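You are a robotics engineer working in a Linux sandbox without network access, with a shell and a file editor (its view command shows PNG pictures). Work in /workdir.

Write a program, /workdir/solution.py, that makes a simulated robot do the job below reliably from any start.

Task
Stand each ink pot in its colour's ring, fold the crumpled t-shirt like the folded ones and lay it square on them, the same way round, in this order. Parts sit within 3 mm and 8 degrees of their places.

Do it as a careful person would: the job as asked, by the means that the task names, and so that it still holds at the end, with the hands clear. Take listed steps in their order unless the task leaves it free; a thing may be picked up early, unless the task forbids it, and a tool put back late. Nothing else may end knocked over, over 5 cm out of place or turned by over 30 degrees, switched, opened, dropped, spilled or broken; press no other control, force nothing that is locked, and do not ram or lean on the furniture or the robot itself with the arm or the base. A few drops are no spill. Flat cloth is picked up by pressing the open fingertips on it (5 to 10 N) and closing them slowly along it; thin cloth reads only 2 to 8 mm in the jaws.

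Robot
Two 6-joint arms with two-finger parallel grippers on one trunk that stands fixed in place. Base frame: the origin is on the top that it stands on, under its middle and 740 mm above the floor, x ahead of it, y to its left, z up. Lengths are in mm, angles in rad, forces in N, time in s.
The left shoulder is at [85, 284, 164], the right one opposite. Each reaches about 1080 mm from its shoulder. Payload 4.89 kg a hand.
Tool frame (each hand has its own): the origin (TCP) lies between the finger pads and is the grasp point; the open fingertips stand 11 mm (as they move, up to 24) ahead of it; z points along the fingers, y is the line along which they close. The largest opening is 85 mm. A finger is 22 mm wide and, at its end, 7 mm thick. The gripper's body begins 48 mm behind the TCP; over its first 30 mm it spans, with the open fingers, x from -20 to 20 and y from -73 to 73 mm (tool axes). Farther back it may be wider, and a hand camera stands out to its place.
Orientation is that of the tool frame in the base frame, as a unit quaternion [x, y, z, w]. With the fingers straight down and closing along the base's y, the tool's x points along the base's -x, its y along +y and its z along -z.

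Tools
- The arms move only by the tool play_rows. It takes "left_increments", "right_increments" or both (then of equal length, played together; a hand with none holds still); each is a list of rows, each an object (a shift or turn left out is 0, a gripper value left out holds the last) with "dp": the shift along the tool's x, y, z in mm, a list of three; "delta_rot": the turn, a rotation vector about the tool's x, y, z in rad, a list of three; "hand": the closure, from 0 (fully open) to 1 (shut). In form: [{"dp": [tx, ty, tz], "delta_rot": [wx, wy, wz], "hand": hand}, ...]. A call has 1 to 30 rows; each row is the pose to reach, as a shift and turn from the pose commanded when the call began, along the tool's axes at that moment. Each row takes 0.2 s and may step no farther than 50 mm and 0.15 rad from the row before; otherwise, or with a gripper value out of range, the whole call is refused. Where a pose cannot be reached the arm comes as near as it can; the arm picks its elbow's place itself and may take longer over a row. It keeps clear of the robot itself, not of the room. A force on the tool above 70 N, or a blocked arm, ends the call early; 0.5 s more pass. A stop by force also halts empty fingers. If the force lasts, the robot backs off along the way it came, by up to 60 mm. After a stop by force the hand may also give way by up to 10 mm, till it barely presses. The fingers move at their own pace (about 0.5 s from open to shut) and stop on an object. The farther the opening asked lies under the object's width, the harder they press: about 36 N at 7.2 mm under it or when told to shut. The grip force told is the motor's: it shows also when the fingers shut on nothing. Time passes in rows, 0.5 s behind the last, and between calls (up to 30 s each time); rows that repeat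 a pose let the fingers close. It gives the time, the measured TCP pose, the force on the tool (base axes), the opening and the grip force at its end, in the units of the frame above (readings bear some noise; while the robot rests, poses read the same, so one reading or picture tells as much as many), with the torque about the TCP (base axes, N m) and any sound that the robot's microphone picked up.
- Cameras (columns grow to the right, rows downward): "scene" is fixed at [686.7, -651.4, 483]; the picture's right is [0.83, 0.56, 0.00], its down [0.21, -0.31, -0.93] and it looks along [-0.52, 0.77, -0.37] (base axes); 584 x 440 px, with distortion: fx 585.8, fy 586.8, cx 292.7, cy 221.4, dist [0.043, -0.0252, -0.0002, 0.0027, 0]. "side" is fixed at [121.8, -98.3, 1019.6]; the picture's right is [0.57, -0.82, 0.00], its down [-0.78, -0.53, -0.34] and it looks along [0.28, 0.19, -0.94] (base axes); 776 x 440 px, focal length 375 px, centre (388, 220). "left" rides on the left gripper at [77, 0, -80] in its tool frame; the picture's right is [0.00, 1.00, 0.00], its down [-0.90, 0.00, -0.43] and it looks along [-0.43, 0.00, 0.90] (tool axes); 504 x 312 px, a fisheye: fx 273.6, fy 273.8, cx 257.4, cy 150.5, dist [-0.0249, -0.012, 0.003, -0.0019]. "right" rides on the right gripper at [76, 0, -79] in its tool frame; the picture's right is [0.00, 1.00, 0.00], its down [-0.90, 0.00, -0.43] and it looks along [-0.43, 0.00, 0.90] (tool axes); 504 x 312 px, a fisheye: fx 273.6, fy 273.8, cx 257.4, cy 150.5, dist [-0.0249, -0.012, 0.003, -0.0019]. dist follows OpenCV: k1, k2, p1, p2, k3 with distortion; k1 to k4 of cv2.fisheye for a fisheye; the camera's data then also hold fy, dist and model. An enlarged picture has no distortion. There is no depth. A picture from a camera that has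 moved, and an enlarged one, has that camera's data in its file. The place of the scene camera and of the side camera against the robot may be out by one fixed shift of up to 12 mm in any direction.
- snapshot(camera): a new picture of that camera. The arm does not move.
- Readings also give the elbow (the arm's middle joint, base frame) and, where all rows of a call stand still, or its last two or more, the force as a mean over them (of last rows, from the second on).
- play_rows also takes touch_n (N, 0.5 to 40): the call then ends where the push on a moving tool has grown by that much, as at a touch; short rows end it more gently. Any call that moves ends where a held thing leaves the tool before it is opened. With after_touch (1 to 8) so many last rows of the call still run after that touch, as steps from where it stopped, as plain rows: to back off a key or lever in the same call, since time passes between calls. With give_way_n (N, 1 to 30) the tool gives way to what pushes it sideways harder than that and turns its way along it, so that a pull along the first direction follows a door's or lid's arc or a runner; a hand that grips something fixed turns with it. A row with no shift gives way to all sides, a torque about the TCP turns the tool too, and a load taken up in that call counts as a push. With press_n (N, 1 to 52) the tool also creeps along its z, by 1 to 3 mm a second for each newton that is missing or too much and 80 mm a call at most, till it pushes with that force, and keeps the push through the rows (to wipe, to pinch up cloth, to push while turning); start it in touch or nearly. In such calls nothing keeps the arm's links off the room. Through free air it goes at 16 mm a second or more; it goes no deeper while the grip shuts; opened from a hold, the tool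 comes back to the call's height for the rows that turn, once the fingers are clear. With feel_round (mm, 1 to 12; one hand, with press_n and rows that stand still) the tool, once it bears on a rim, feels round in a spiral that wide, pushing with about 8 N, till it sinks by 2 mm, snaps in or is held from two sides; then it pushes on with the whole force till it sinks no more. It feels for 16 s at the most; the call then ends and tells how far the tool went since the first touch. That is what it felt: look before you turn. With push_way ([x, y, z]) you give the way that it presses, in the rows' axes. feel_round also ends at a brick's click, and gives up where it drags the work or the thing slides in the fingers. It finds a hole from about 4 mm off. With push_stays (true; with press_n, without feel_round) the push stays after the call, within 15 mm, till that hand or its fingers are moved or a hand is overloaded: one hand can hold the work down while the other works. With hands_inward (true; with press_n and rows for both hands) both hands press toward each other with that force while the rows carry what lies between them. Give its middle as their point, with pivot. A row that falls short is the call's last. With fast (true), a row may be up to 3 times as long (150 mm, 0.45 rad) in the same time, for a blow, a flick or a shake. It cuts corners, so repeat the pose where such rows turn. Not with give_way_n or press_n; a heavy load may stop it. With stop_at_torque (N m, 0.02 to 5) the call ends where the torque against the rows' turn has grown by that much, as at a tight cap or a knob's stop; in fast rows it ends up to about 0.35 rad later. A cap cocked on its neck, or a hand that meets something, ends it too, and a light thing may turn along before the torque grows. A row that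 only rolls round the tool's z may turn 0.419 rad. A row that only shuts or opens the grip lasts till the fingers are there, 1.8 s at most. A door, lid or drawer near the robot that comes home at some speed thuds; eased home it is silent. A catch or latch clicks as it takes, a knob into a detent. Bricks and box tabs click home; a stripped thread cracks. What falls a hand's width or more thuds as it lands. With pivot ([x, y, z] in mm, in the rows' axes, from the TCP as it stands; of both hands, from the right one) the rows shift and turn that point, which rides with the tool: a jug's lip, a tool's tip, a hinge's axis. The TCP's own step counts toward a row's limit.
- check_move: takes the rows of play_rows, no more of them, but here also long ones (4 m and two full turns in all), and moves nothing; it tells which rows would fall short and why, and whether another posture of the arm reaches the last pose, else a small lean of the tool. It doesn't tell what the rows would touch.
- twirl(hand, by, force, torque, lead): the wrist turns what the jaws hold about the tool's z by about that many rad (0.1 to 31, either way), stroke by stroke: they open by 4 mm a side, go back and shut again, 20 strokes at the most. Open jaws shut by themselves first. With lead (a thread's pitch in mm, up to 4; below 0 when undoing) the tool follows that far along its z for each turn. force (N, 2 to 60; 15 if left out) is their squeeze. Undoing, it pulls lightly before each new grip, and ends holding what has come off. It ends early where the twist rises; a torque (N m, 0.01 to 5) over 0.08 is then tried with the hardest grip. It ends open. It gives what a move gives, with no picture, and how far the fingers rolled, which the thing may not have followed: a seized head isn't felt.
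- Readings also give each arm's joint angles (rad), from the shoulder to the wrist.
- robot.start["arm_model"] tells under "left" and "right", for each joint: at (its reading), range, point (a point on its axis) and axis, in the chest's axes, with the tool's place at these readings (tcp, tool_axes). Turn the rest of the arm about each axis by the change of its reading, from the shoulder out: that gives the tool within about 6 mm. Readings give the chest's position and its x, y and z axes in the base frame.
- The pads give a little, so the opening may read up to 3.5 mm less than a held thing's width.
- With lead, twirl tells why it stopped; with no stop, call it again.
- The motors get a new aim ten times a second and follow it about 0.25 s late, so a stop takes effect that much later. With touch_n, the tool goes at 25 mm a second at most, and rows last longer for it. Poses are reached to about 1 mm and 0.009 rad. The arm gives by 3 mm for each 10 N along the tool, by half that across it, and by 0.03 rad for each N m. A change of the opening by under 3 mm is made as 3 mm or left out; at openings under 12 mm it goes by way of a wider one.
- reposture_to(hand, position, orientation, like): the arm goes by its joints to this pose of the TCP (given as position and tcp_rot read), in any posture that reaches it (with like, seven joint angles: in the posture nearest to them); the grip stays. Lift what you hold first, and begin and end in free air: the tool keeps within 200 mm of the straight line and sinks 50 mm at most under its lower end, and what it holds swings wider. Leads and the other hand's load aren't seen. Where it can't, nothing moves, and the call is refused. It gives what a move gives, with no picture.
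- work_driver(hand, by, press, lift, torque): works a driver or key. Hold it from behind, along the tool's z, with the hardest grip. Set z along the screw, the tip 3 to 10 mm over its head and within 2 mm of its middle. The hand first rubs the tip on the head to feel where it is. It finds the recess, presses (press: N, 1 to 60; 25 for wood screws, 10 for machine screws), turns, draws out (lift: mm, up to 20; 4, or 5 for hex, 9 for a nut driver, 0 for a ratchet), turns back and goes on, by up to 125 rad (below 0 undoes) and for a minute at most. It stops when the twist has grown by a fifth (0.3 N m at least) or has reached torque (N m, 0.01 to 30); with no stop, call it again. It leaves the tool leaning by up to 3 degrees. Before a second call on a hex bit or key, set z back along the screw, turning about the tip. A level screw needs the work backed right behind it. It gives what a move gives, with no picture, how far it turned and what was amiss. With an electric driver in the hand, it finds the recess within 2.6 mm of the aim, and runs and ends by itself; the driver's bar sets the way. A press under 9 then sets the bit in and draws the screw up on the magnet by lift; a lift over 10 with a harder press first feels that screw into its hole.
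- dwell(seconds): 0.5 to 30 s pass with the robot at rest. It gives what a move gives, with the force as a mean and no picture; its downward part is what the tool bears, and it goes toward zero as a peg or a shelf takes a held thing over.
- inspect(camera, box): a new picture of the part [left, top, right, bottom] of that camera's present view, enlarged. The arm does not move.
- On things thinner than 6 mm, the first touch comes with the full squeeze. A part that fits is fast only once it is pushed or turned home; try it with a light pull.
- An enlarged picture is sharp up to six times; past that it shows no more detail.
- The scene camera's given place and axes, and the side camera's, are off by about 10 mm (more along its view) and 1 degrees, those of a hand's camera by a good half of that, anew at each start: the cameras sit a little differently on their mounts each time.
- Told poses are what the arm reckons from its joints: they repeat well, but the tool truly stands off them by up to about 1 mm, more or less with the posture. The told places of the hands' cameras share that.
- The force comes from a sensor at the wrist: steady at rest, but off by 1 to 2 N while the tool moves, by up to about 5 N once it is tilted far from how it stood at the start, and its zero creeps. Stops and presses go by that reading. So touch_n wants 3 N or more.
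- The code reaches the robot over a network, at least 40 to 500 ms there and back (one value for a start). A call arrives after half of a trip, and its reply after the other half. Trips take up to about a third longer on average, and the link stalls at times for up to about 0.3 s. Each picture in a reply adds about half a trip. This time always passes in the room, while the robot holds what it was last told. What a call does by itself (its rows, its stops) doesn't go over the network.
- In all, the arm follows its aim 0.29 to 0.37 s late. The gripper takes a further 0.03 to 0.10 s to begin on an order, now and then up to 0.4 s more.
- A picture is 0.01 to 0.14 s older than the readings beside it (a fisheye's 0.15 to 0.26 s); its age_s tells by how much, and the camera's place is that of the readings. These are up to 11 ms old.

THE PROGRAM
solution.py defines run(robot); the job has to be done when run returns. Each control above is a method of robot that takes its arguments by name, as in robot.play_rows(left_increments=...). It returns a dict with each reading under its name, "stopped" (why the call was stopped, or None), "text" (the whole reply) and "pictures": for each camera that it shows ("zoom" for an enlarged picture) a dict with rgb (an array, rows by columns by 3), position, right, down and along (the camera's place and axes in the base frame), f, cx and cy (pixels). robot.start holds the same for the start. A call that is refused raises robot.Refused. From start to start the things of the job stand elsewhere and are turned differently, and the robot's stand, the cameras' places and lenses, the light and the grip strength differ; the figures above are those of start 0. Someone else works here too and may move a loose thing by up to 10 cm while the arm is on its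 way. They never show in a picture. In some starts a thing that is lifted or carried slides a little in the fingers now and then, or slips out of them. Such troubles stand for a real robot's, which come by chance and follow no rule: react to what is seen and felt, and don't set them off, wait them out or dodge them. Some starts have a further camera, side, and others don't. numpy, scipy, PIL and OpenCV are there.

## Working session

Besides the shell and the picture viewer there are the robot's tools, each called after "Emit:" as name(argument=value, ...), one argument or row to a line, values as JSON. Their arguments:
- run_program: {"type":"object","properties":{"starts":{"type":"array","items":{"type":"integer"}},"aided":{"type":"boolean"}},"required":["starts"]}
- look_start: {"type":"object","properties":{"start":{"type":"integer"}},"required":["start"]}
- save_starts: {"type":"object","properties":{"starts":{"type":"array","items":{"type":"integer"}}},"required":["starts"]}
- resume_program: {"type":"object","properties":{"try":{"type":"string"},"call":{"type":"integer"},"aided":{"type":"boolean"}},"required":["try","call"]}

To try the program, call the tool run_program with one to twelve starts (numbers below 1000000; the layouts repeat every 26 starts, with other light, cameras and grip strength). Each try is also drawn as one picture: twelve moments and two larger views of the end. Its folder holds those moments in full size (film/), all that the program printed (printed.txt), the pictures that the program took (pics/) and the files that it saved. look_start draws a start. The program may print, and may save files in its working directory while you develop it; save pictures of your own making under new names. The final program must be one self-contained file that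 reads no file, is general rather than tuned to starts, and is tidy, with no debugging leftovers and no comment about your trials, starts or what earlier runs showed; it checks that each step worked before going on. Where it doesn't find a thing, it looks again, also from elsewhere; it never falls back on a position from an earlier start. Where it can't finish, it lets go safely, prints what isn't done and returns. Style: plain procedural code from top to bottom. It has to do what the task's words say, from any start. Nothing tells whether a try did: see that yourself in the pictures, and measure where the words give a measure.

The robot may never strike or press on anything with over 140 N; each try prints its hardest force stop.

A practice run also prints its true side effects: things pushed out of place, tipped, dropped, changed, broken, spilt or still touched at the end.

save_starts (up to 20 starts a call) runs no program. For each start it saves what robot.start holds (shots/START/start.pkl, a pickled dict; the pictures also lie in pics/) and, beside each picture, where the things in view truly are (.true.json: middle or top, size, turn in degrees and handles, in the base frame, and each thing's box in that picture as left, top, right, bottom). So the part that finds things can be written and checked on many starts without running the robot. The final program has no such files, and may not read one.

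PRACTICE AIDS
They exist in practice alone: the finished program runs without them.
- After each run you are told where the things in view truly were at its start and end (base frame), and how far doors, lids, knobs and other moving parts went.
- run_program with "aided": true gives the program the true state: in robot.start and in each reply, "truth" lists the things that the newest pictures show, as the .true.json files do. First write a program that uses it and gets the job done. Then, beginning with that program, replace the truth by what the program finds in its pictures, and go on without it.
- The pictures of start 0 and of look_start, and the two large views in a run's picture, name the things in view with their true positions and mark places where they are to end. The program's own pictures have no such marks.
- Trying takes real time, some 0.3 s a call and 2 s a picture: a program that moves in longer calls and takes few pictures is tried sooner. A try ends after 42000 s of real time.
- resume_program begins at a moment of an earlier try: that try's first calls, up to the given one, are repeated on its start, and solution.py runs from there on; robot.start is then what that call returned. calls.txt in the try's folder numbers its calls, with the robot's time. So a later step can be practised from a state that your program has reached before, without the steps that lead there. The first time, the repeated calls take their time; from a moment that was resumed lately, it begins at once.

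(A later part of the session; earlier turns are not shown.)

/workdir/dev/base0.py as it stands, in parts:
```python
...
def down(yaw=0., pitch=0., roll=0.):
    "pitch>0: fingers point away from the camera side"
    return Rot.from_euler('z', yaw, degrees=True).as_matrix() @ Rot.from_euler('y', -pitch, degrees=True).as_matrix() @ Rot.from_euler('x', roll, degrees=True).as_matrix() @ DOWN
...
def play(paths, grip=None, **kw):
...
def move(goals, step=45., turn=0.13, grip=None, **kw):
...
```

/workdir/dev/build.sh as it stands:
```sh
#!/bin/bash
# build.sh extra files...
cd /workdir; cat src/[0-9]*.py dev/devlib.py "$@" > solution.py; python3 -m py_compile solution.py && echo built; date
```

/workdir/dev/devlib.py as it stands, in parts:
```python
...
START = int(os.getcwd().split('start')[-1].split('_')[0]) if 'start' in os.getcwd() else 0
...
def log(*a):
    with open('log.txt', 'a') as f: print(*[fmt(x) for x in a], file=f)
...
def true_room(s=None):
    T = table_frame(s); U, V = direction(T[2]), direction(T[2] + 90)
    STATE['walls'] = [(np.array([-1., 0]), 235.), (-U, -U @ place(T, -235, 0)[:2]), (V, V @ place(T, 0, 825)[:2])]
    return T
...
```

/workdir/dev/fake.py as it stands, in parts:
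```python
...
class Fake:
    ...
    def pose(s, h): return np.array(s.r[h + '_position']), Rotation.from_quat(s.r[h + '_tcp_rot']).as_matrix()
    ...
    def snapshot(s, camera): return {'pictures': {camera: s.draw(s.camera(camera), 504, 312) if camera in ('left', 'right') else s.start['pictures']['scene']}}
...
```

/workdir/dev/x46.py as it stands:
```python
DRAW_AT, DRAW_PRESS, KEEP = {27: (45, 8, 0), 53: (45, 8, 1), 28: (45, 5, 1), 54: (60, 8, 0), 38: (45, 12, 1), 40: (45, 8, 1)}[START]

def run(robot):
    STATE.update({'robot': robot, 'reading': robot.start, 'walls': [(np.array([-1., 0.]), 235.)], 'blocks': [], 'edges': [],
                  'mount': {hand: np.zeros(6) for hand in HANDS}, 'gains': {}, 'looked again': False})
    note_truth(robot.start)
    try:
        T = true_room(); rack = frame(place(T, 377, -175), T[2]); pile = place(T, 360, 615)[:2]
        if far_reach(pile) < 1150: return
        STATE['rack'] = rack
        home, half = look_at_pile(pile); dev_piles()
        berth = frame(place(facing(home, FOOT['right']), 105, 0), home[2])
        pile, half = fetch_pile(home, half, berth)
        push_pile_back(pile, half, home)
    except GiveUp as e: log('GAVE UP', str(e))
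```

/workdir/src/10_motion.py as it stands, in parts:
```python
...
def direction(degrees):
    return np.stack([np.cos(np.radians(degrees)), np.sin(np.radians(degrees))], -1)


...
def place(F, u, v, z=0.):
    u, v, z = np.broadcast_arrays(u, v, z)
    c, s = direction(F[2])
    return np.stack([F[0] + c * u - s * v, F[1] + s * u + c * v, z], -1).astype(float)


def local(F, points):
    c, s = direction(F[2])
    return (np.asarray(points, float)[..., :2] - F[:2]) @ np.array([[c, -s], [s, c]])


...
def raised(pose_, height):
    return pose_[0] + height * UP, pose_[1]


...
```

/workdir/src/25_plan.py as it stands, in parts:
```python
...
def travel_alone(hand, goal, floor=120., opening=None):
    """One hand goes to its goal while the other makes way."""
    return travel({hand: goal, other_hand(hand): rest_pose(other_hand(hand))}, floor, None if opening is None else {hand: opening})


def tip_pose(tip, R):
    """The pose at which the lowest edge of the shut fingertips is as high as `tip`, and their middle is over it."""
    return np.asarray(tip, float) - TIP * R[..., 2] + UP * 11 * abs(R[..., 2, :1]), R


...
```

Emit:
run_program(
  starts=[27,53,28,54,38,40],
  aided=true,
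)

```text
start 27: the program crashed; ended at 4 s after 2 calls; force stops 0; side effects: none; picture: runs/046_start27/film.png
truly, at the start (base frame, mm): red ink pot middle [381.0, 58.0, 25.0], turned 75.0 degrees; orange ink pot middle [442.0, -134.0, 25.0], turned -171.0 degrees; green ink pot middle [552.0, 36.0, 25.0], turned 86.0 degrees; teal ink pot middle [452.0, 34.0, 25.0], turned 47.0 degrees; black ink pot middle [499.0, -10.0, 25.0], turned 166.0 degrees; crumpled cream t-shirt middle [588.0, 244.0, 21.0], its own corners (two of the hem, then the upper outer ends) [[618.0, 215.0, 3.0], [639.0, 226.0, 2.0], [631.0, 330.0, 1.0], [629.0, 113.0, 2.0]], the middle of its top edge [561.0, 202.0, 1.0], 29% lying open; ink pot rack middle [284.0, -37.0, 10.0], turned 45.0 degrees
truly, at the end (base frame, mm): red ink pot middle [381.0, 58.0, 25.0], turned 75.0 degrees; orange ink pot middle [442.0, -134.0, 25.0], turned -171.0 degrees; green ink pot middle [552.0, 36.0, 25.0], turned 86.0 degrees; teal ink pot middle [452.0, 34.0, 25.0], turned 47.0 degrees; black ink pot middle [499.0, -10.0, 25.0], turned 166.0 degrees; crumpled cream t-shirt middle [588.0, 244.0, 21.0], its own corners (two of the hem, then the upper outer ends) [[618.0, 215.0, 3.0], [639.0, 226.0, 2.0], [631.0, 330.0, 1.0], [629.0, 113.0, 2.0]], the middle of its top edge [561.0, 202.0, 1.0], 29% lying open; folded cream t-shirt middle [832.0, 532.0, 31.0], turned 46.0 degrees; folded cream t-shirt middle [822.0, 536.0, 10.0], turned 44.0 degrees
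Traceback (most recent call last):
  File "solution.py", line 2146, in run
    home, half = look_at_pile(pile); dev_piles()
                 ~~~~~~~~~~~~^^^^^^
  File "solution.py", line 1698, in look_at_pile
    patch = look_at_cloth(near, outward('left', near) + 45 * attempt, 165 + 50 * attempt, PILE_TOP - 4, keep_off=[])
  File "solution.py", line 1407, in look_at_cloth
    pictures.append(take(hand, None if pictures else box))
                    ~~~~^^^^^^^^^^^^^^^^^^^^^^^^^^^^^^^^^
  File "solution.py", line 547, in take
    return balanced(picture)
  File "solution.py", line 562, in balanced
    red, blue = np.exp(TOP_TINT - tint[tint[:, 0] <= np.percentile(tint[:, 0], 65)].mean(0))
                                                     ~~~~~~~~~~~~~^^^^^^^^^^^^^^^^
IndexError: index -1 is out of bounds for axis 0 with size 0

start 53: the program crashed; ended at 5 s after 2 calls; force stops 0; side effects: none; picture: runs/046_start53/film.png
truly, at the start (base frame, mm): red ink pot middle [381.0, 58.0, 25.0], turned 75.0 degrees; orange ink pot middle [442.0, -134.0, 25.0], turned -171.0 degrees; green ink pot middle [552.0, 36.0, 25.0], turned 86.0 degrees; teal ink pot middle [452.0, 34.0, 25.0], turned 47.0 degrees; black ink pot middle [499.0, -10.0, 25.0], turned 166.0 degrees; crumpled cream t-shirt middle [588.0, 244.0, 21.0], its own corners (two of the hem, then the upper outer ends) [[618.0, 215.0, 3.0], [639.0, 226.0, 2.0], [631.0, 330.0, 1.0], [629.0, 113.0, 2.0]], the middle of its top edge [561.0, 202.0, 1.0], 29% lying open; folded cream t-shirt middle [832.0, 532.0, 31.0], turned 46.0 degrees; folded cream t-shirt middle [822.0, 536.0, 10.0], turned 44.0 degrees
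truly, at the end (base frame, mm): red ink pot middle [381.0, 58.0, 25.0], turned 75.0 degrees; orange ink pot middle [442.0, -134.0, 25.0], turned -171.0 degrees; green ink pot middle [552.0, 36.0, 25.0], turned 86.0 degrees; teal ink pot middle [452.0, 34.0, 25.0], turned 47.0 degrees; black ink pot middle [499.0, -10.0, 25.0], turned 166.0 degrees; crumpled cream t-shirt middle [588.0, 244.0, 21.0], its own corners (two of the hem, then the upper outer ends) [[618.0, 215.0, 3.0], [639.0, 226.0, 2.0], [631.0, 330.0, 1.0], [629.0, 113.0, 2.0]], the middle of its top edge [561.0, 202.0, 1.0], 29% lying open; folded cream t-shirt middle [832.0, 532.0, 31.0], turned 46.0 degrees; folded cream t-shirt middle [822.0, 536.0, 10.0], turned 44.0 degrees
Traceback (most recent call last):
  File "solution.py", line 2146, in run
    home, half = look_at_pile(pile); dev_piles()
                 ~~~~~~~~~~~~^^^^^^
  File "solution.py", line 1698, in look_at_pile
    patch = look_at_cloth(near, outward('left', near) + 45 * attempt, 165 + 50 * attempt, PILE_TOP - 4, keep_off=[])
  File "solution.py", line 1407, in look_at_cloth
    pictures.append(take(hand, None if pictures else box))
                    ~~~~^^^^^^^^^^^^^^^^^^^^^^^^^^^^^^^^^
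  File "solution.py", line 547, in take
    return balanced(picture)
  File "solution.py", line 562, in balanced
    red, blue = np.exp(TOP_TINT - tint[tint[:, 0] <= np.percentile(tint[:, 0], 65)].mean(0))
                                                     ~~~~~~~~~~~~~^^^^^^^^^^^^^^^^
IndexError: index -1 is out of bounds for axis 0 with size 0

start 28: the program crashed; ended at 6 s after 2 calls; force stops 0; side effects: none; picture: runs/046_start28/film.png
truly, at the start (base frame, mm): red ink pot middle [513.0, 487.0, 25.0], turned -143.0 degrees; orange ink pot middle [636.0, 421.0, 25.0], turned -142.0 degrees; green ink pot middle [739.0, 296.0, 25.0], turned -90.0 degrees; teal ink pot middle [631.0, 298.0, 25.0], turned 145.0 degrees; black ink pot middle [663.0, 354.0, 25.0], turned -59.0 degrees; crumpled cream t-shirt middle [760.0, 542.0, 21.0], its own corners (two of the hem, then the upper outer ends) [[762.0, 501.0, 2.0], [786.0, 494.0, 2.0], [850.0, 576.0, 1.0], [701.0, 419.0, 2.0]], the middle of its top edge [712.0, 530.0, 1.0], 28% lying open; ink pot rack middle [532.0, 211.0, 10.0], turned 45.0 degrees
truly, at the end (base frame, mm): red ink pot middle [513.0, 487.0, 25.0], turned -143.0 degrees; orange ink pot middle [636.0, 421.0, 25.0], turned -142.0 degrees; green ink pot middle [739.0, 296.0, 25.0], turned -90.0 degrees; teal ink pot middle [631.0, 298.0, 25.0], turned 145.0 degrees; black ink pot middle [663.0, 354.0, 25.0], turned -59.0 degrees; crumpled cream t-shirt middle [760.0, 542.0, 21.0], its own corners (two of the hem, then the upper outer ends) [[762.0, 501.0, 2.0], [786.0, 494.0, 2.0], [850.0, 576.0, 1.0], [701.0, 419.0, 2.0]], the middle of its top edge [712.0, 530.0, 1.0], 28% lying open; folded cream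 t-shirt middle [1079.0, 780.0, 31.0], turned 46.0 degrees; folded cream t-shirt middle [1069.0, 784.0, 10.0], turned 44.0 degrees
Traceback (most recent call last):
  File "solution.py", line 2146, in run
    home, half = look_at_pile(pile); dev_piles()
                 ~~~~~~~~~~~~^^^^^^
  File "solution.py", line 1698, in look_at_pile
    patch = look_at_cloth(near, outward('left', near) + 45 * attempt, 165 + 50 * attempt, PILE_TOP - 4, keep_off=[])
  File "solution.py", line 1407, in look_at_cloth
    pictures.append(take(hand, None if pictures else box))
                    ~~~~^^^^^^^^^^^^^^^^^^^^^^^^^^^^^^^^^
  File "solution.py", line 547, in take
    return balanced(picture)
  File "solution.py", line 562, in balanced
    red, blue = np.exp(TOP_TINT - tint[tint[:, 0] <= np.percentile(tint[:, 0], 65)].mean(0))
                                                     ~~~~~~~~~~~~~^^^^^^^^^^^^^^^^
IndexError: index -1 is out of bounds for axis 0 with size 0

start 54: the program crashed; ended at 6 s after 2 calls; force stops 0; side effects: none; picture: runs/046_start54/film.png
truly, at the start (base frame, mm): red ink pot middle [513.0, 487.0, 25.0], turned -143.0 degrees; orange ink pot middle [636.0, 421.0, 25.0], turned -142.0 degrees; green ink pot middle [739.0, 296.0, 25.0], turned -90.0 degrees; teal ink pot middle [631.0, 298.0, 25.0], turned 145.0 degrees; black ink pot middle [663.0, 354.0, 25.0], turned -59.0 degrees; crumpled cream t-shirt middle [760.0, 542.0, 21.0], its own corners (two of the hem, then the upper outer ends) [[762.0, 501.0, 2.0], [786.0, 494.0, 2.0], [850.0, 576.0, 1.0], [701.0, 419.0, 2.0]], the middle of its top edge [712.0, 530.0, 1.0], 28% lying open; ink pot rack middle [532.0, 211.0, 10.0], turned 45.0 degrees
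truly, at the end (base frame, mm): red ink pot middle [513.0, 487.0, 25.0], turned -143.0 degrees; orange ink pot middle [636.0, 421.0, 25.0], turned -142.0 degrees; green ink pot middle [739.0, 296.0, 25.0], turned -90.0 degrees; teal ink pot middle [631.0, 298.0, 25.0], turned 145.0 degrees; black ink pot middle [663.0, 354.0, 25.0], turned -59.0 degrees; crumpled cream t-shirt middle [760.0, 542.0, 21.0], its own corners (two of the hem, then the upper outer ends) [[762.0, 501.0, 2.0], [786.0, 494.0, 2.0], [850.0, 576.0, 1.0], [701.0, 419.0, 2.0]], the middle of its top edge [712.0, 530.0, 1.0], 28% lying open; folded cream t-shirt middle [1079.0, 780.0, 31.0], turned 46.0 degrees; folded cream t-shirt middle [1069.0, 784.0, 10.0], turned 44.0 degrees
Traceback (most recent call last):
  File "solution.py", line 2146, in run
    home, half = look_at_pile(pile); dev_piles()
                 ~~~~~~~~~~~~^^^^^^
  File "solution.py", line 1698, in look_at_pile
    patch = look_at_cloth(near, outward('left', near) + 45 * attempt, 165 + 50 * attempt, PILE_TOP - 4, keep_off=[])
  File "solution.py", line 1407, in look_at_cloth
    pictures.append(take(hand, None if pictures else box))
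                    ~~~~^^^^^^^^^^^^^^^^^^^^^^^^^^^^^^^^^
  File "solution.py", line 547, in take
    return balanced(picture)
  File "solution.py", line 562, in balanced
    red, blue = np.exp(TOP_TINT - tint[tint[:, 0] <= np.percentile(tint[:, 0], 65)].mean(0))
                                                     ~~~~~~~~~~~~~^^^^^^^^^^^^^^^^
IndexError: index -1 is out of bounds for axis 0 with size 0

start 38: the program crashed; ended at 6 s after 2 calls; force stops 0; side effects: none; picture: runs/046_start38/film.png
truly, at the start (base frame, mm): red ink pot middle [417.0, 394.0, 25.0], turned 148.0 degrees; orange ink pot middle [626.0, 574.0, 25.0], turned 37.0 degrees; green ink pot middle [646.0, 372.0, 25.0], turned -124.0 degrees; teal ink pot middle [667.0, 283.0, 25.0], turned -82.0 degrees; black ink pot middle [796.0, 324.0, 25.0], turned 96.0 degrees; crumpled cream t-shirt middle [820.0, 580.0, 21.0], its own corners (two of the hem, then the upper outer ends) [[836.0, 541.0, 2.0], [860.0, 542.0, 2.0], [896.0, 640.0, 1.0], [802.0, 444.0, 2.0]], the middle of its top edge [779.0, 554.0, 1.0], 28% lying open; ink pot rack middle [567.0, 246.0, 10.0], turned 45.0 degrees
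truly, at the end (base frame, mm): red ink pot middle [417.0, 394.0, 25.0], turned 148.0 degrees; orange ink pot middle [626.0, 574.0, 25.0], turned 37.0 degrees; green ink pot middle [646.0, 372.0, 25.0], turned -124.0 degrees; teal ink pot middle [667.0, 283.0, 25.0], turned -82.0 degrees; black ink pot middle [796.0, 324.0, 25.0], turned 96.0 degrees; crumpled cream t-shirt middle [820.0, 580.0, 21.0], its own corners (two of the hem, then the upper outer ends) [[836.0, 541.0, 2.0], [860.0, 542.0, 2.0], [896.0, 640.0, 1.0], [802.0, 444.0, 2.0]], the middle of its top edge [779.0, 554.0, 1.0], 28% lying open; folded cream t-shirt middle [1115.0, 815.0, 31.0], turned 46.0 degrees; folded cream t-shirt middle [1105.0, 819.0, 10.0], turned 44.0 degrees
Traceback (most recent call last):
  File "solution.py", line 2146, in run
    home, half = look_at_pile(pile); dev_piles()
                 ~~~~~~~~~~~~^^^^^^
  File "solution.py", line 1698, in look_at_pile
    patch = look_at_cloth(near, outward('left', near) + 45 * attempt, 165 + 50 * attempt, PILE_TOP - 4, keep_off=[])
  File "solution.py", line 1407, in look_at_cloth
    pictures.append(take(hand, None if pictures else box))
                    ~~~~^^^^^^^^^^^^^^^^^^^^^^^^^^^^^^^^^
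  File "solution.py", line 547, in take
    return balanced(picture)
  File "solution.py", line 562, in balanced
    red, blue = np.exp(TOP_TINT - tint[tint[:, 0] <= np.percentile(tint[:, 0], 65)].mean(0))
                                                     ~~~~~~~~~~~~~^^^^^^^^^^^^^^^^
IndexError: index -1 is out of bounds for axis 0 with size 0

start 40: the program crashed; ended at 6 s after 2 calls; force stops 0; side effects: none; picture: runs/046_start40/film.png
truly, at the start (base frame, mm): red ink pot middle [829.0, 285.0, 25.0], turned -179.0 degrees; orange ink pot middle [671.0, 278.0, 25.0], turned -146.0 degrees; green ink pot middle [756.0, 231.0, 25.0], turned 29.0 degrees; teal ink pot middle [477.0, 513.0, 25.0], turned -127.0 degrees; black ink pot middle [628.0, 509.0, 25.0], turned 47.0 degrees; crumpled cream t-shirt middle [859.0, 617.0, 21.0], its own corners (two of the hem, then the upper outer ends) [[888.0, 587.0, 2.0], [910.0, 597.0, 2.0], [904.0, 701.0, 1.0], [896.0, 485.0, 2.0]], the middle of its top edge [831.0, 576.0, 1.0], 28% lying open; ink pot rack middle [567.0, 246.0, 10.0], turned 45.0 degrees
truly, at the end (base frame, mm): red ink pot middle [829.0, 285.0, 25.0], turned -179.0 degrees; orange ink pot middle [671.0, 278.0, 25.0], turned -146.0 degrees; green ink pot middle [756.0, 231.0, 25.0], turned 29.0 degrees; teal ink pot middle [477.0, 513.0, 25.0], turned -127.0 degrees; black ink pot middle [628.0, 509.0, 25.0], turned 47.0 degrees; crumpled cream t-shirt middle [859.0, 617.0, 21.0], its own corners (two of the hem, then the upper outer ends) [[888.0, 587.0, 2.0], [910.0, 597.0, 2.0], [904.0, 701.0, 1.0], [896.0, 485.0, 2.0]], the middle of its top edge [831.0, 576.0, 1.0], 28% lying open; folded cream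 t-shirt middle [1115.0, 815.0, 31.0], turned 46.0 degrees; folded cream t-shirt middle [1105.0, 819.0, 10.0], turned 44.0 degrees
Traceback (most recent call last):
  File "solution.py", line 2146, in run
    home, half = look_at_pile(pile); dev_piles()
                 ~~~~~~~~~~~~^^^^^^
  File "solution.py", line 1698, in look_at_pile
    patch = look_at_cloth(near, outward('left', near) + 45 * attempt, 165 + 50 * attempt, PILE_TOP - 4, keep_off=[])
  File "solution.py", line 1407, in look_at_cloth
    pictures.append(take(hand, None if pictures else box))
                    ~~~~^^^^^^^^^^^^^^^^^^^^^^^^^^^^^^^^^
  File "solution.py", line 547, in take
    return balanced(picture)
  File "solution.py", line 562, in balanced
    red, blue = np.exp(TOP_TINT - tint[tint[:, 0] <= np.percentile(tint[:, 0], 65)].mean(0))
                                                     ~~~~~~~~~~~~~^^^^^^^^^^^^^^^^
IndexError: index -1 is out of bounds for axis 0 with size 0
```

```bash
cd /workdir; for s in 27 53 28 54 38 40; do echo == $s; grep -v "travel room\|TRUTH\|pic my\|^edges\|^rack\|^patches\|^look\| r:\[" runs/046_start$s/log.txt | sed "s/'push_way[^}]*}//" | cut -c1-150 | head -24; done
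```

```text
== 27
== 53
== 28
== 54
== 38
== 40
```

```bash
cd /workdir; sed -i 's/^        T = true_room(); rack = .*/        pictures, rack, heap, pile = survey(); T = table_frame()/' dev/x46.py; dev/build.sh dev/x46.py
```

```text
built
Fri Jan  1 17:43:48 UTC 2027
```

Emit:
run_program(
  starts=[27,53,28,54,38,40],
  aided=true,
)

```text
start 27: the program ran to its end; ended at 56 s after 22 calls; force stops 0; side effects: none; picture: runs/047_start27/film.png
truly, at the start (base frame, mm): red ink pot middle [381.0, 58.0, 25.0], turned 75.0 degrees; orange ink pot middle [442.0, -134.0, 25.0], turned -171.0 degrees; green ink pot middle [552.0, 36.0, 25.0], turned 86.0 degrees; teal ink pot middle [452.0, 34.0, 25.0], turned 47.0 degrees; black ink pot middle [499.0, -10.0, 25.0], turned 166.0 degrees; crumpled cream t-shirt middle [588.0, 244.0, 21.0], its own corners (two of the hem, then the upper outer ends) [[618.0, 215.0, 3.0], [639.0, 226.0, 2.0], [631.0, 330.0, 1.0], [629.0, 113.0, 2.0]], the middle of its top edge [561.0, 202.0, 1.0], 29% lying open; ink pot rack middle [284.0, -37.0, 10.0], turned 45.0 degrees
truly, at the end (base frame, mm): red ink pot middle [381.0, 58.0, 25.0], turned 75.0 degrees; orange ink pot middle [442.0, -134.0, 25.0], turned -171.0 degrees; green ink pot middle [552.0, 36.0, 25.0], turned 86.0 degrees; teal ink pot middle [452.0, 34.0, 25.0], turned 47.0 degrees; black ink pot middle [499.0, -10.0, 25.0], turned 166.0 degrees; crumpled cream t-shirt middle [588.0, 245.0, 19.0], its own corners (two of the hem, then the upper outer ends) [[618.0, 215.0, 3.0], [639.0, 226.0, 2.0], [631.0, 330.0, 1.0], [629.0, 113.0, 2.0]], the middle of its top edge [561.0, 202.0, 1.0], 28% lying open; folded cream t-shirt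 middle [827.0, 528.0, 31.0], turned 49.0 degrees; folded cream t-shirt middle [813.0, 532.0, 10.0], turned 47.0 degrees

start 53: the program ran to its end; ended at 61 s after 24 calls; force stops 0; side effects: none; picture: runs/047_start53/film.png
truly, at the start (base frame, mm): red ink pot middle [381.0, 58.0, 25.0], turned 75.0 degrees; orange ink pot middle [442.0, -134.0, 25.0], turned -171.0 degrees; green ink pot middle [552.0, 36.0, 25.0], turned 86.0 degrees; teal ink pot middle [452.0, 34.0, 25.0], turned 47.0 degrees; black ink pot middle [499.0, -10.0, 25.0], turned 166.0 degrees; crumpled cream t-shirt middle [588.0, 244.0, 21.0], its own corners (two of the hem, then the upper outer ends) [[618.0, 215.0, 3.0], [639.0, 226.0, 2.0], [631.0, 330.0, 1.0], [629.0, 113.0, 2.0]], the middle of its top edge [561.0, 202.0, 1.0], 29% lying open; folded cream t-shirt middle [832.0, 532.0, 31.0], turned 46.0 degrees; folded cream t-shirt middle [822.0, 536.0, 10.0], turned 44.0 degrees
truly, at the end (base frame, mm): red ink pot middle [381.0, 58.0, 25.0], turned 75.0 degrees; orange ink pot middle [442.0, -134.0, 25.0], turned -171.0 degrees; green ink pot middle [552.0, 36.0, 25.0], turned 86.0 degrees; teal ink pot middle [452.0, 34.0, 25.0], turned 47.0 degrees; black ink pot middle [499.0, -10.0, 25.0], turned 166.0 degrees; crumpled cream t-shirt middle [588.0, 244.0, 20.0], its own corners (two of the hem, then the upper outer ends) [[618.0, 215.0, 3.0], [639.0, 226.0, 2.0], [630.0, 330.0, 1.0], [629.0, 113.0, 2.0]], the middle of its top edge [561.0, 202.0, 1.0], 28% lying open; folded cream t-shirt middle [828.0, 526.0, 31.0], turned 47.0 degrees; folded cream t-shirt middle [816.0, 531.0, 10.0], turned 45.0 degrees

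start 28: the program ran to its end; ended at 60 s after 24 calls; force stops 0; side effects: none; picture: runs/047_start28/film.png
truly, at the start (base frame, mm): red ink pot middle [513.0, 487.0, 25.0], turned -143.0 degrees; orange ink pot middle [636.0, 421.0, 25.0], turned -142.0 degrees; green ink pot middle [739.0, 296.0, 25.0], turned -90.0 degrees; teal ink pot middle [631.0, 298.0, 25.0], turned 145.0 degrees; black ink pot middle [663.0, 354.0, 25.0], turned -59.0 degrees; crumpled cream t-shirt middle [760.0, 542.0, 21.0], its own corners (two of the hem, then the upper outer ends) [[762.0, 501.0, 2.0], [786.0, 494.0, 2.0], [850.0, 576.0, 1.0], [701.0, 419.0, 2.0]], the middle of its top edge [712.0, 530.0, 1.0], 28% lying open; ink pot rack middle [532.0, 211.0, 10.0], turned 45.0 degrees
truly, at the end (base frame, mm): red ink pot middle [513.0, 487.0, 25.0], turned -143.0 degrees; orange ink pot middle [636.0, 421.0, 25.0], turned -142.0 degrees; green ink pot middle [739.0, 296.0, 25.0], turned -90.0 degrees; teal ink pot middle [631.0, 298.0, 25.0], turned 145.0 degrees; black ink pot middle [663.0, 354.0, 25.0], turned -59.0 degrees; crumpled cream t-shirt middle [760.0, 542.0, 21.0], its own corners (two of the hem, then the upper outer ends) [[762.0, 501.0, 3.0], [786.0, 494.0, 2.0], [850.0, 576.0, 1.0], [701.0, 419.0, 2.0]], the middle of its top edge [712.0, 530.0, 1.0], 29% lying open; folded cream t-shirt middle [1075.0, 773.0, 31.0], turned 47.0 degrees; folded cream t-shirt middle [1064.0, 777.0, 10.0], turned 44.0 degrees

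start 54: the program ran to its end; ended at 67 s after 24 calls; force stops 0; side effects: none; picture: runs/047_start54/film.png
truly, at the start (base frame, mm): red ink pot middle [513.0, 487.0, 25.0], turned -143.0 degrees; orange ink pot middle [636.0, 421.0, 25.0], turned -142.0 degrees; green ink pot middle [739.0, 296.0, 25.0], turned -90.0 degrees; teal ink pot middle [631.0, 298.0, 25.0], turned 145.0 degrees; black ink pot middle [663.0, 354.0, 25.0], turned -59.0 degrees; crumpled cream t-shirt middle [760.0, 542.0, 21.0], its own corners (two of the hem, then the upper outer ends) [[762.0, 501.0, 2.0], [786.0, 494.0, 2.0], [850.0, 576.0, 1.0], [701.0, 419.0, 2.0]], the middle of its top edge [712.0, 530.0, 1.0], 28% lying open; ink pot rack middle [532.0, 211.0, 10.0], turned 45.0 degrees
truly, at the end (base frame, mm): red ink pot middle [513.0, 487.0, 25.0], turned -143.0 degrees; orange ink pot middle [636.0, 421.0, 25.0], turned -142.0 degrees; green ink pot middle [739.0, 296.0, 25.0], turned -90.0 degrees; teal ink pot middle [631.0, 298.0, 25.0], turned 145.0 degrees; black ink pot middle [663.0, 354.0, 25.0], turned -59.0 degrees; crumpled cream t-shirt middle [760.0, 542.0, 21.0], its own corners (two of the hem, then the upper outer ends) [[762.0, 501.0, 3.0], [786.0, 494.0, 2.0], [850.0, 576.0, 1.0], [701.0, 419.0, 2.0]], the middle of its top edge [712.0, 530.0, 1.0], 29% lying open; folded cream t-shirt middle [1073.0, 766.0, 31.0], turned 44.0 degrees; folded cream t-shirt middle [1063.0, 780.0, 10.0], turned 45.0 degrees

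start 38: the program ran to its end; ended at 67 s after 24 calls; force stops 0; side effects: none; picture: runs/047_start38/film.png
truly, at the start (base frame, mm): red ink pot middle [417.0, 394.0, 25.0], turned 148.0 degrees; orange ink pot middle [626.0, 574.0, 25.0], turned 37.0 degrees; green ink pot middle [646.0, 372.0, 25.0], turned -124.0 degrees; teal ink pot middle [667.0, 283.0, 25.0], turned -82.0 degrees; black ink pot middle [796.0, 324.0, 25.0], turned 96.0 degrees; crumpled cream t-shirt middle [820.0, 580.0, 21.0], its own corners (two of the hem, then the upper outer ends) [[836.0, 541.0, 2.0], [860.0, 542.0, 2.0], [896.0, 640.0, 1.0], [802.0, 444.0, 2.0]], the middle of its top edge [779.0, 554.0, 1.0], 28% lying open; ink pot rack middle [567.0, 246.0, 10.0], turned 45.0 degrees
truly, at the end (base frame, mm): red ink pot middle [417.0, 394.0, 25.0], turned 148.0 degrees; orange ink pot middle [626.0, 574.0, 25.0], turned 37.0 degrees; green ink pot middle [646.0, 372.0, 25.0], turned -124.0 degrees; teal ink pot middle [667.0, 283.0, 25.0], turned -82.0 degrees; black ink pot middle [796.0, 324.0, 25.0], turned 96.0 degrees; crumpled cream t-shirt middle [822.0, 582.0, 20.0], its own corners (two of the hem, then the upper outer ends) [[839.0, 539.0, 2.0], [861.0, 542.0, 1.0], [896.0, 641.0, 1.0], [802.0, 444.0, 2.0]], the middle of its top edge [779.0, 554.0, 1.0], 29% lying open; folded cream t-shirt middle [1110.0, 809.0, 31.0], turned 47.0 degrees; folded cream t-shirt middle [1099.0, 813.0, 10.0], turned 44.0 degrees

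start 40: the program ran to its end; ended at 143 s after 52 calls; force stops 0; side effects: none; picture: runs/047_start40/film.png
truly, at the start (base frame, mm): red ink pot middle [829.0, 285.0, 25.0], turned -179.0 degrees; orange ink pot middle [671.0, 278.0, 25.0], turned -146.0 degrees; green ink pot middle [756.0, 231.0, 25.0], turned 29.0 degrees; teal ink pot middle [477.0, 513.0, 25.0], turned -127.0 degrees; black ink pot middle [628.0, 509.0, 25.0], turned 47.0 degrees; crumpled cream t-shirt middle [859.0, 617.0, 21.0], its own corners (two of the hem, then the upper outer ends) [[888.0, 587.0, 2.0], [910.0, 597.0, 2.0], [904.0, 701.0, 1.0], [896.0, 485.0, 2.0]], the middle of its top edge [831.0, 576.0, 1.0], 28% lying open; ink pot rack middle [567.0, 246.0, 10.0], turned 45.0 degrees
truly, at the end (base frame, mm): red ink pot middle [829.0, 285.0, 25.0], turned -179.0 degrees; orange ink pot middle [671.0, 278.0, 25.0], turned -146.0 degrees; green ink pot middle [756.0, 231.0, 25.0], turned 29.0 degrees; teal ink pot middle [477.0, 513.0, 25.0], turned -127.0 degrees; black ink pot middle [628.0, 509.0, 25.0], turned 47.0 degrees; crumpled cream t-shirt middle [1045.0, 760.0, 22.0], its own corners (two of the hem, then the upper outer ends) [[1098.0, 715.0, 1.0], [1097.0, 721.0, 2.0], [1034.0, 819.0, 2.0], [1096.0, 635.0, 2.0]], the middle of its top edge [1031.0, 726.0, 2.0], 22% lying open; folded cream t-shirt middle [1157.0, 855.0, 31.0], turned 43.0 degrees; folded cream t-shirt middle [1148.0, 861.0, 10.0], turned 43.0 degrees
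```

```bash
cd /workdir; for s in 27 53 28 54 38 40; do echo == $s; grep -v "travel room\|TRUTH\|pic my\|^edges\|^rack\|^patches\|^look\| r:\[" runs/047_start$s/log.txt | sed "s/'push_way[^}]*}//" | cut -c1-150 | head -20; done
```

```text
== 27
pile [835.3, 528.3, 137.6] [228.0, 188.1] scoops [12.1, -0.9] votes x10 26.5
   piles (t) [[[362.2, 613.4], 31.0, 91.0], [[352.3, 609.2], 10.0, 89.0]]
sliding left 0.0 61.0 [[796.6, 486.0, 68.3, 13.2, 14.4, -53.6, -19.5], [725.8, 408.5, 68.3, 13.2, 14.4, -53.6, -19.5]]
  #11 t=28.3 real=42 rows=5 {'touch_n': 5} l:[797, 486, 66] e=12 F=[-1.3, 0.5, 0.5] [-0.12, -0.17, -0.07] w=0.0 stopped in row 5 (left hand): the forc
  #12 t=31.3 real=47 rows=10 {'press_n': 8,  l:[797, 486, 62] e=4 F=[-2.2, 0.6, 7.0] [-0.13, -0.11, -0.08] w=0.0  
  #13 t=33.7 real=51 rows=7  l:[727, 410, 63] e=2 F=[2.7, 2.9, 6.4]  w=0.0  
  #14 t=35.1 real=54 rows=2  l:[726, 409, 130] e=4 F=[-0.9, 0.6, 0.3]  w=0.0  
pile [762.6, 453.3, 139.4] [226.8, 188.4] scoops [11.2, -1.5] votes x10 25.7
FETCHED [762.6, 453.3, 139.4] for [764.4, 450.8, 137.6]
   piles (t) [[[363.6, 510.2], 31.0, 94.0], [[351.5, 503.8], 10.0, 91.0]]
sliding left 0.0 50.5 [[668.2, 343.2, 28.0, 21.3, 24.8, -46.7, -32.7], [754.3, 439.7, 28.0, 22.1, 24.1, -46.7, -32.7]]
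  #18 t=45.3 real=72 rows=6 {'touch_n': 5} l:[674, 349, 17] e=1 F=[-1.9, 1.1, 1.2] [-0.22, -0.15, -0.17] w=85.0  
  #19 t=49.9 real=99 rows=18  l:[758, 444, 20] e=3 F=[-4.8, -1.7, 6.6]  w=86.6  
  #20 t=51.9 real=101 rows=5  l:[745, 431, 108] e=3 F=[-2.0, 1.0, 0.3]  w=85.0  
pile [831.7, 525.5, 140.3] [223.9, 183.1] scoops [11.6, -1.2] votes x10 26.1
RETURNED [831.7, 525.5, 140.3] for [835.3, 528.3, 137.6]
   piles (t) [[[361.4, 607.1], 31.0, 94.0], [[348.7, 600.0], 10.0, 92.0]]
== 53
pile [828.2, 530.1, 136.2] [223.0, 186.1] scoops [9.9, -1.3] votes x10 23.5
   piles (t) [[[362.2, 613.4], 31.0, 91.0], [[352.3, 609.2], 10.0, 89.0]]
sliding left 0.0 55.0 [[789.3, 489.4, 68.3, 13.5, 14.1, -53.6, -19.5], [716.6, 413.6, 68.3, 13.5, 14.1, -53.6, -19.5]]
  #13 t=35.2 real=50 rows=5 {'touch_n': 5} l:[789, 489, 66] e=12 F=[-0.1, -0.3, 0.1] [0.03, 0.02, 0.01] w=0.0 stopped in row 5 (left hand): the force 
  #14 t=38.0 real=56 rows=10 {'press_n': 8,  l:[789, 489, 62] e=4 F=[-2.2, -0.2, 7.7] [-0.03, 0.07, -0.01] w=0.0  
  #15 t=40.1 real=60 rows=7 {'press_n': 8,  l:[718, 415, 62] e=2 F=[3.6, 4.2, 7.8] [-0.1, -0.02, 0.0] w=0.0  
  #16 t=41.3 real=62 rows=2  l:[716, 414, 128] e=5 F=[-0.1, 0.4, -0.4]  w=0.0  
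pile [755.4, 455.6, 136.3] [223.0, 186.0] scoops [9.9, -2.1] votes x10 24.2
FETCHED [755.4, 455.6, 136.3] for [755.5, 454.2, 136.2]
   piles (t) [[[364.3, 509.5], 31.0, 91.0], [[353.7, 505.9], 10.0, 89.0]]
sliding left 0.0 45.2 [[656.0, 351.7, 28.0, 22.6, 23.6, -46.7, -32.7], [746.0, 444.3, 28.0, 22.6, 23.6, -46.7, -32.7]]
  #20 t=50.9 real=81 rows=6 {'touch_n': 5} l:[661, 357, 18] e=1 F=[1.2, 0.5, 1.6] [-0.17, 0.26, 0.1] w=85.2  
  #21 t=55.2 real=108 rows=18  l:[750, 450, 19] e=2 F=[-2.7, -2.2, 5.9]  w=86.4  
  #22 t=57.0 real=109 rows=5  l:[737, 436, 108] e=2 F=[0.3, 0.1, -0.1]  w=85.2  
pile [823.6, 518.9, 136.3] [218.8, 182.7] scoops [9.8, -1.1] votes x10 22.6
RETURNED [823.6, 518.9, 136.3] for [828.2, 530.1, 136.2]
   piles (t) [[[363.6, 606.4], 31.0, 92.0], [[351.5, 601.4], 10.0, 90.0]]
== 28
pile [1074.8, 778.2, 136.2] [220.0, 188.2] scoops [8.8, -1.1] votes x10 22.9
   piles (t) [[[361.4, 614.1], 31.0, 91.0], [[351.5, 609.9], 10.0, 89.0]]
sliding left 21.0 56.2 [[1028.1, 735.1, 67.7, 30.0, 18.2, -44.9, -35.1], [961.0, 662.8, 68.3, 16.7, 10.1, -53.6, -19.5]]
  #13 t=31.3 real=46 rows=5 {'touch_n': 5} l:[1028, 735, 66] e=13 F=[-1.7, 0.3, -0.8] [0.01, -0.3, -0.11] w=0.0 stopped in row 5 (left hand): the forc
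  #14 t=34.1 real=51 rows=10 {'press_n': 5,  l:[1028, 735, 63] e=3 F=[-2.9, -0.4, 4.0] [0.04, -0.23, -0.07] w=0.0  
  #15 t=36.3 real=55 rows=7 {'press_n': 5,  l:[962, 664, 66] e=3 F=[0.3, 1.2, 1.5] [-0.07, -0.03, -0.04] w=0.0  
  #16 t=37.5 real=57 rows=2  l:[962, 664, 134] e=1 F=[-0.2, 0.1, -0.8]  w=0.0  
pile [1006.5, 706.9, 136.5] [221.4, 185.5] scoops [9.1, -1.4] votes x10 23.7
FETCHED [1006.5, 706.9, 136.5] for [1002.0, 702.4, 136.2]
   piles (t) [[[362.9, 513.7], 31.0, 92.0], [[353.0, 509.5], 10.0, 90.0]]
sliding left 0.0 52.6 [[907.6, 602.8, 28.0, 22.5, 23.7, -46.7, -32.7], [992.7, 692.7, 28.0, 22.6, 23.6, -46.7, -32.7]]
  #20 t=49.9 real=73 rows=6 {'touch_n': 5} l:[913, 608, 17] e=1 F=[-1.2, 0.3, -0.2] [-0.05, -0.25, -0.11] w=85.2  
  #21 t=54.3 real=90 rows=18  l:[996, 697, 20] e=3 F=[-3.4, -2.7, 4.5]  w=86.0  
  #22 t=56.1 real=92 rows=5  l:[983, 683, 107] e=3 F=[-1.2, -0.2, -0.5]  w=85.2  
pile [1068.7, 769.3, 136.2] [216.6, 179.9] scoops [8.8, -2.0] votes x10 23.6
RETURNED [1068.7, 769.3, 136.2] for [1074.8, 778.2, 136.2]
   piles (t) [[[363.6, 606.4], 31.0, 92.0], [[353.0, 601.4], 10.0, 89.0]]
== 54
pile [1082.3, 782.0, 136.9] [225.6, 193.2] scoops [9.7, -1.2] votes x10 24.6
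   piles (t) [[[361.4, 614.1], 31.0, 91.0], [[351.5, 609.9], 10.0, 89.0]]
sliding left 28.0 53.5 [[1042.9, 746.3, 66.7, 34.2, 21.3, -40.3, -40.3], [978.6, 674.2, 68.3, 16.5, 10.3, -53.6, -19.5]]
  #13 t=36.1 real=50 rows=5 {'touch_n': 5} l:[1043, 746, 65] e=13 F=[0.8, 1.3, 1.2] [-0.17, 0.16, -0.11] w=0.0 stopped in row 5 (left hand): the force
  #14 t=39.2 real=55 rows=10 {'press_n': 8,  l:[1043, 746, 61] e=5 F=[-0.3, 0.3, 7.4] [-0.06, 0.15, -0.04] w=0.0  
  #15 t=41.8 real=60 rows=7  l:[979, 675, 62] e=1 F=[3.5, 3.6, 6.1]  w=0.0  
  #16 t=43.3 real=62 rows=2  l:[979, 675, 128] e=4 F=[0.8, 0.2, -0.2]  w=0.0  
pile [1017.4, 712.9, 135.0] [223.8, 201.5] scoops [4.2, 0.0] votes x10 15.9
FETCHED [1017.4, 712.9, 135.0] for [1010.6, 705.3, 136.9]
   piles (t) [[[365.0, 508.8], 31.0, 91.0], [[353.7, 542.7], 10.0, 88.0]]
sliding left 0.0 50.1 [[910.3, 605.8, 28.0, 23.1, 23.1, -46.7, -32.7], [995.9, 689.6, 28.0, 22.3, 23.9, -46.7, -32.7]]
  #20 t=54.9 real=78 rows=6 {'touch_n': 5} l:[916, 611, 17] e=0 F=[1.2, -0.2, 1.5] [-0.06, 0.23, 0.05] w=85.2  
  #21 t=58.6 real=94 rows=11  l:[1001, 695, 20] e=3 F=[-0.9, -1.6, 5.4]  w=85.5  
  #22 t=60.7 real=96 rows=5  l:[987, 681, 108] e=2 F=[1.0, 0.2, -0.2]  w=85.2  
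pile [1060.2, 770.0, 135.0] [219.6, 177.1] scoops [6.4, -1.1] votes x10 20.1
RETURNED [1060.2, 770.0, 135.0] for [1082.3, 782.0, 136.9]
   piles (t) [[[367.1, 600.0], 31.0, 89.0], [[350.1, 602.8], 10.0, 90.0]]
== 38
pile [1124.7, 815.3, 135.8] [234.6, 211.8] scoops [6.4, -0.7] votes x10 20.1
   piles (t) [[[362.2, 614.8], 31.0, 91.0], [[352.3, 610.6], 10.0, 89.0]]
sliding left 48.0 44.6 [[1064.0, 766.6, 65.4, 43.2, 12.2, -35.1, -44.9], [997.5, 693.2, 68.3, 27.4, 7.8, -49.4, -28.5]]
  #13 t=34.4 real=47 rows=5 {'touch_n': 5} l:[1064, 767, 64] e=12 F=[0.0, -0.6, -2.6] [0.13, -0.43, 0.02] w=0.0 stopped in row 5 (left hand): the forc
  #14 t=37.3 real=53 rows=10 {'press_n': 12,  l:[1063, 767, 58] e=6 F=[-2.9, -1.9, 11.4] [0.15, -0.49, 0.06] w=0.0  
  #15 t=39.6 real=57 rows=7 {'press_n': 12,  l:[1000, 695, 62] e=4 F=[3.5, 2.5, 5.9] [0.17, -0.27, 0.02] w=0.0  
  #16 t=41.0 real=60 rows=2  l:[1000, 693, 126] e=6 F=[0.1, -0.7, -1.7]  w=0.0  
pile [1051.8, 740.3, 136.3] [234.3, 201.5] scoops [8.1, -0.4] votes x10 22.1
FETCHED [1051.8, 740.3, 136.3] for [1051.5, 740.1, 135.8]
   piles (t) [[[363.6, 510.2], 31.0, 91.0], [[353.0, 506.7], 10.0, 89.0]]
sliding left 7.0 36.5 [[947.1, 630.7, 28.0, 22.6, 23.6, -46.7, -32.7], [1034.9, 723.0, 27.2, 26.6, 27.3, -42.4, -38.1]]
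  #20 t=54.1 real=80 rows=6 {'touch_n': 5} l:[952, 636, 18] e=1 F=[-0.4, -0.5, 0.1] [0.07, -0.15, -0.01] w=85.2  
  #21 t=58.8 real=109 rows=18  l:[1041, 728, 21] e=4 F=[-4.0, -3.5, 6.4]  w=86.3  
  #22 t=60.7 real=111 rows=5  l:[1027, 715, 107] e=4 F=[-0.4, -0.2, -1.1]  w=85.2  
pile [1098.0, 818.9, 136.7] [222.1, 186.3] scoops [9.5, -1.5] votes x10 24.2
RETURNED [1098.0, 818.9, 136.7] for [1124.7, 815.3, 135.8]
   piles (t) [[[362.9, 607.1], 31.0, 92.0], [[352.3, 602.1], 10.0, 89.0]]
== 40
pile [1108.0, 813.8, 136.4] [226.9, 198.4] scoops [7.1, -0.2] votes x10 20.2
   piles (t) [[[362.2, 614.8], 31.0, 91.0], [[352.3, 610.6], 10.0, 89.0]]
sliding left 31.8 30.2 [[1054.3, 769.8, 66.7, 38.7, 11.3, -40.3, -40.3], [990.2, 696.3, 68.3, 18.7, 5.5, -53.6, -19.5]]
  #11 t=26.6 real=42 rows=5 {'touch_n': 5} l:[1054, 770, 65] e=12 F=[0.4, 0.3, 0.2] [-0.06, 0.06, -0.08] w=0.0 stopped in row 5 (left hand): the force
  #12 t=29.3 real=47 rows=10 {'press_n': 8,  l:[1054, 770, 61] e=4 F=[-0.9, 0.3, 7.0] [-0.13, 0.08, -0.14] w=0.0  
  #13 t=31.4 real=50 rows=7 {'press_n': 8,  l:[991, 698, 64] e=2 F=[2.7, 2.7, 3.1] [-0.06, 0.08, -0.06] w=0.0  
  #14 t=32.7 real=52 rows=2  l:[992, 697, 131] e=3 F=[1.0, 1.0, 0.3]  w=0.0  
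pile [1035.9, 742.9, 139.1] [226.7, 184.5] scoops [10.4, -0.7] votes x10 25.5
FETCHED [1035.9, 742.9, 139.1] for [1035.5, 737.9, 136.4]
   piles (t) [[[362.2, 510.2], 31.0, 92.0], [[352.3, 522.9], 10.0, 89.0]]
sliding left 0.4 30.8 [[942.2, 634.8, 28.0, 21.4, 24.7, -46.7, -32.7], [1026.5, 728.4, 28.0, 22.6, 23.7, -46.7, -32.7]]
  #18 t=42.8 real=72 rows=6 {'touch_n': 5} l:[947, 640, 19] e=2 F=[0.6, 0.5, 2.4] [-0.17, 0.09, -0.03] w=85.1  
  #19 t=47.1 real=113 rows=18  l:[1030, 734, 19] e=3 F=[-3.3, -1.8, 6.7]  w=86.1  
  #20 t=48.8 real=120 rows=5  l:[1017, 721, 107] e=3 F=[0.6, 0.7, 0.2]  w=85.1  
pile [999.8, 707.6, 45.2] [463.7, 221.6] scoops [-0.1, 23.5] votes x10 -97.7
RETURNED [999.8, 707.6, 225.2] for [1108.0, 813.8, 136.4]
   piles (t) [[[357.9, 600.7], 31.0, 93.0], [[345.2, 600.7], 10.0, 92.0]]
sliding left 0.4 30.8 [[898.9, 606.1, 28.0, 23.0, 23.2, -46.7, -32.7], [1026.5, 728.4, 28.0, 22.6, 23.7, -46.7, -32.7]]
  #29 t=76.1 real=152 rows=6 {'touch_n': 5} l:[905, 611, 22] e=5 F=[0.2, 0.4, 2.5] [-0.05, 0.13, -0.07] w=85.1 stopped in row 6 (left hand): the force
  #30 t=77.8 real=163 rows=5  l:[890, 598, 111] e=2 F=[0.8, 0.6, -0.1]  w=85.1  
```

```bash
cd /workdir; cat > dev/x48.py <<'E'

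def both():
    r = STATE['robot'].snapshot(camera='left')
    t = sorted([t for t in r.get('truth') or [] if t['name'].startswith('folded')], key=lambda t: -t['centre'][2])
    return [np.r_[local(TT, x['centre']), x['yaw'] - TT[2]] for x in t]
def run(robot):
    global TT
    STATE.update({'robot': robot, 'reading': robot.start, 'walls': [], 'blocks': [], 'edges': [], 'mount': {hand: np.zeros(6) for hand in HANDS}, 'gains': {}})
    TT = T = true_room(); top = np.array([362., 614, 91])
    V = [(46, 8, 16), (46, 8, 7), (20, 8, 7), (46, 16, 7), (46, 4.5, 7), (62, 8, 7)]
    V = V[START // 26 % 6:] + V[:START // 26 % 6]
    R = down(T[2] + 64, 42)
    for d, N, step in V:
        for sign in (-1, 1):
            p = tip_pose(place(T, top[0] - 4, top[1] + sign * d, 42), R)[0]
            if 'first' not in STATE: travel_alone('left', (p + 50 * UP, R), opening=0); STATE['first'] = 1
            else: move({'left': [(p + 50 * UP, R)]})
            b = both()
            if len(b) < 2: log('unseen'); return
            move({'left': [(p - 14 * UP, R)]}, 14, touch_n=5)
            play({'left': [pose('left')] * 10}, press_n=N, push_way=(-R[2]).tolist())
            p = pose('left')[0]; go = at(sign * direction(T[2] + 90), 0)
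            move({'left': [(p + 8 * go, R), (p + 110 * go, R)]}, [min(step, 16 if step > 10 else 3), step], press_n=N, push_way=(-R[2]).tolist())
            F = STATE['reading']['left_force']
            move({'left': [raised(pose('left'), 55)]})
            a = both()
            if len(a) < 2: log('unseen'); return
            top = a[0]
            log('RES', d, N, step, sign, 'top', a[0] - b[0], 'low', a[1] - b[1], 'slip', (a[0] - b[0] - a[1] + b[1])[1] * sign, 'offset', (a[0] - a[1])[:2], F)
E
dev/build.sh dev/x48.py
```

```text
built
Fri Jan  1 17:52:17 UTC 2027
```

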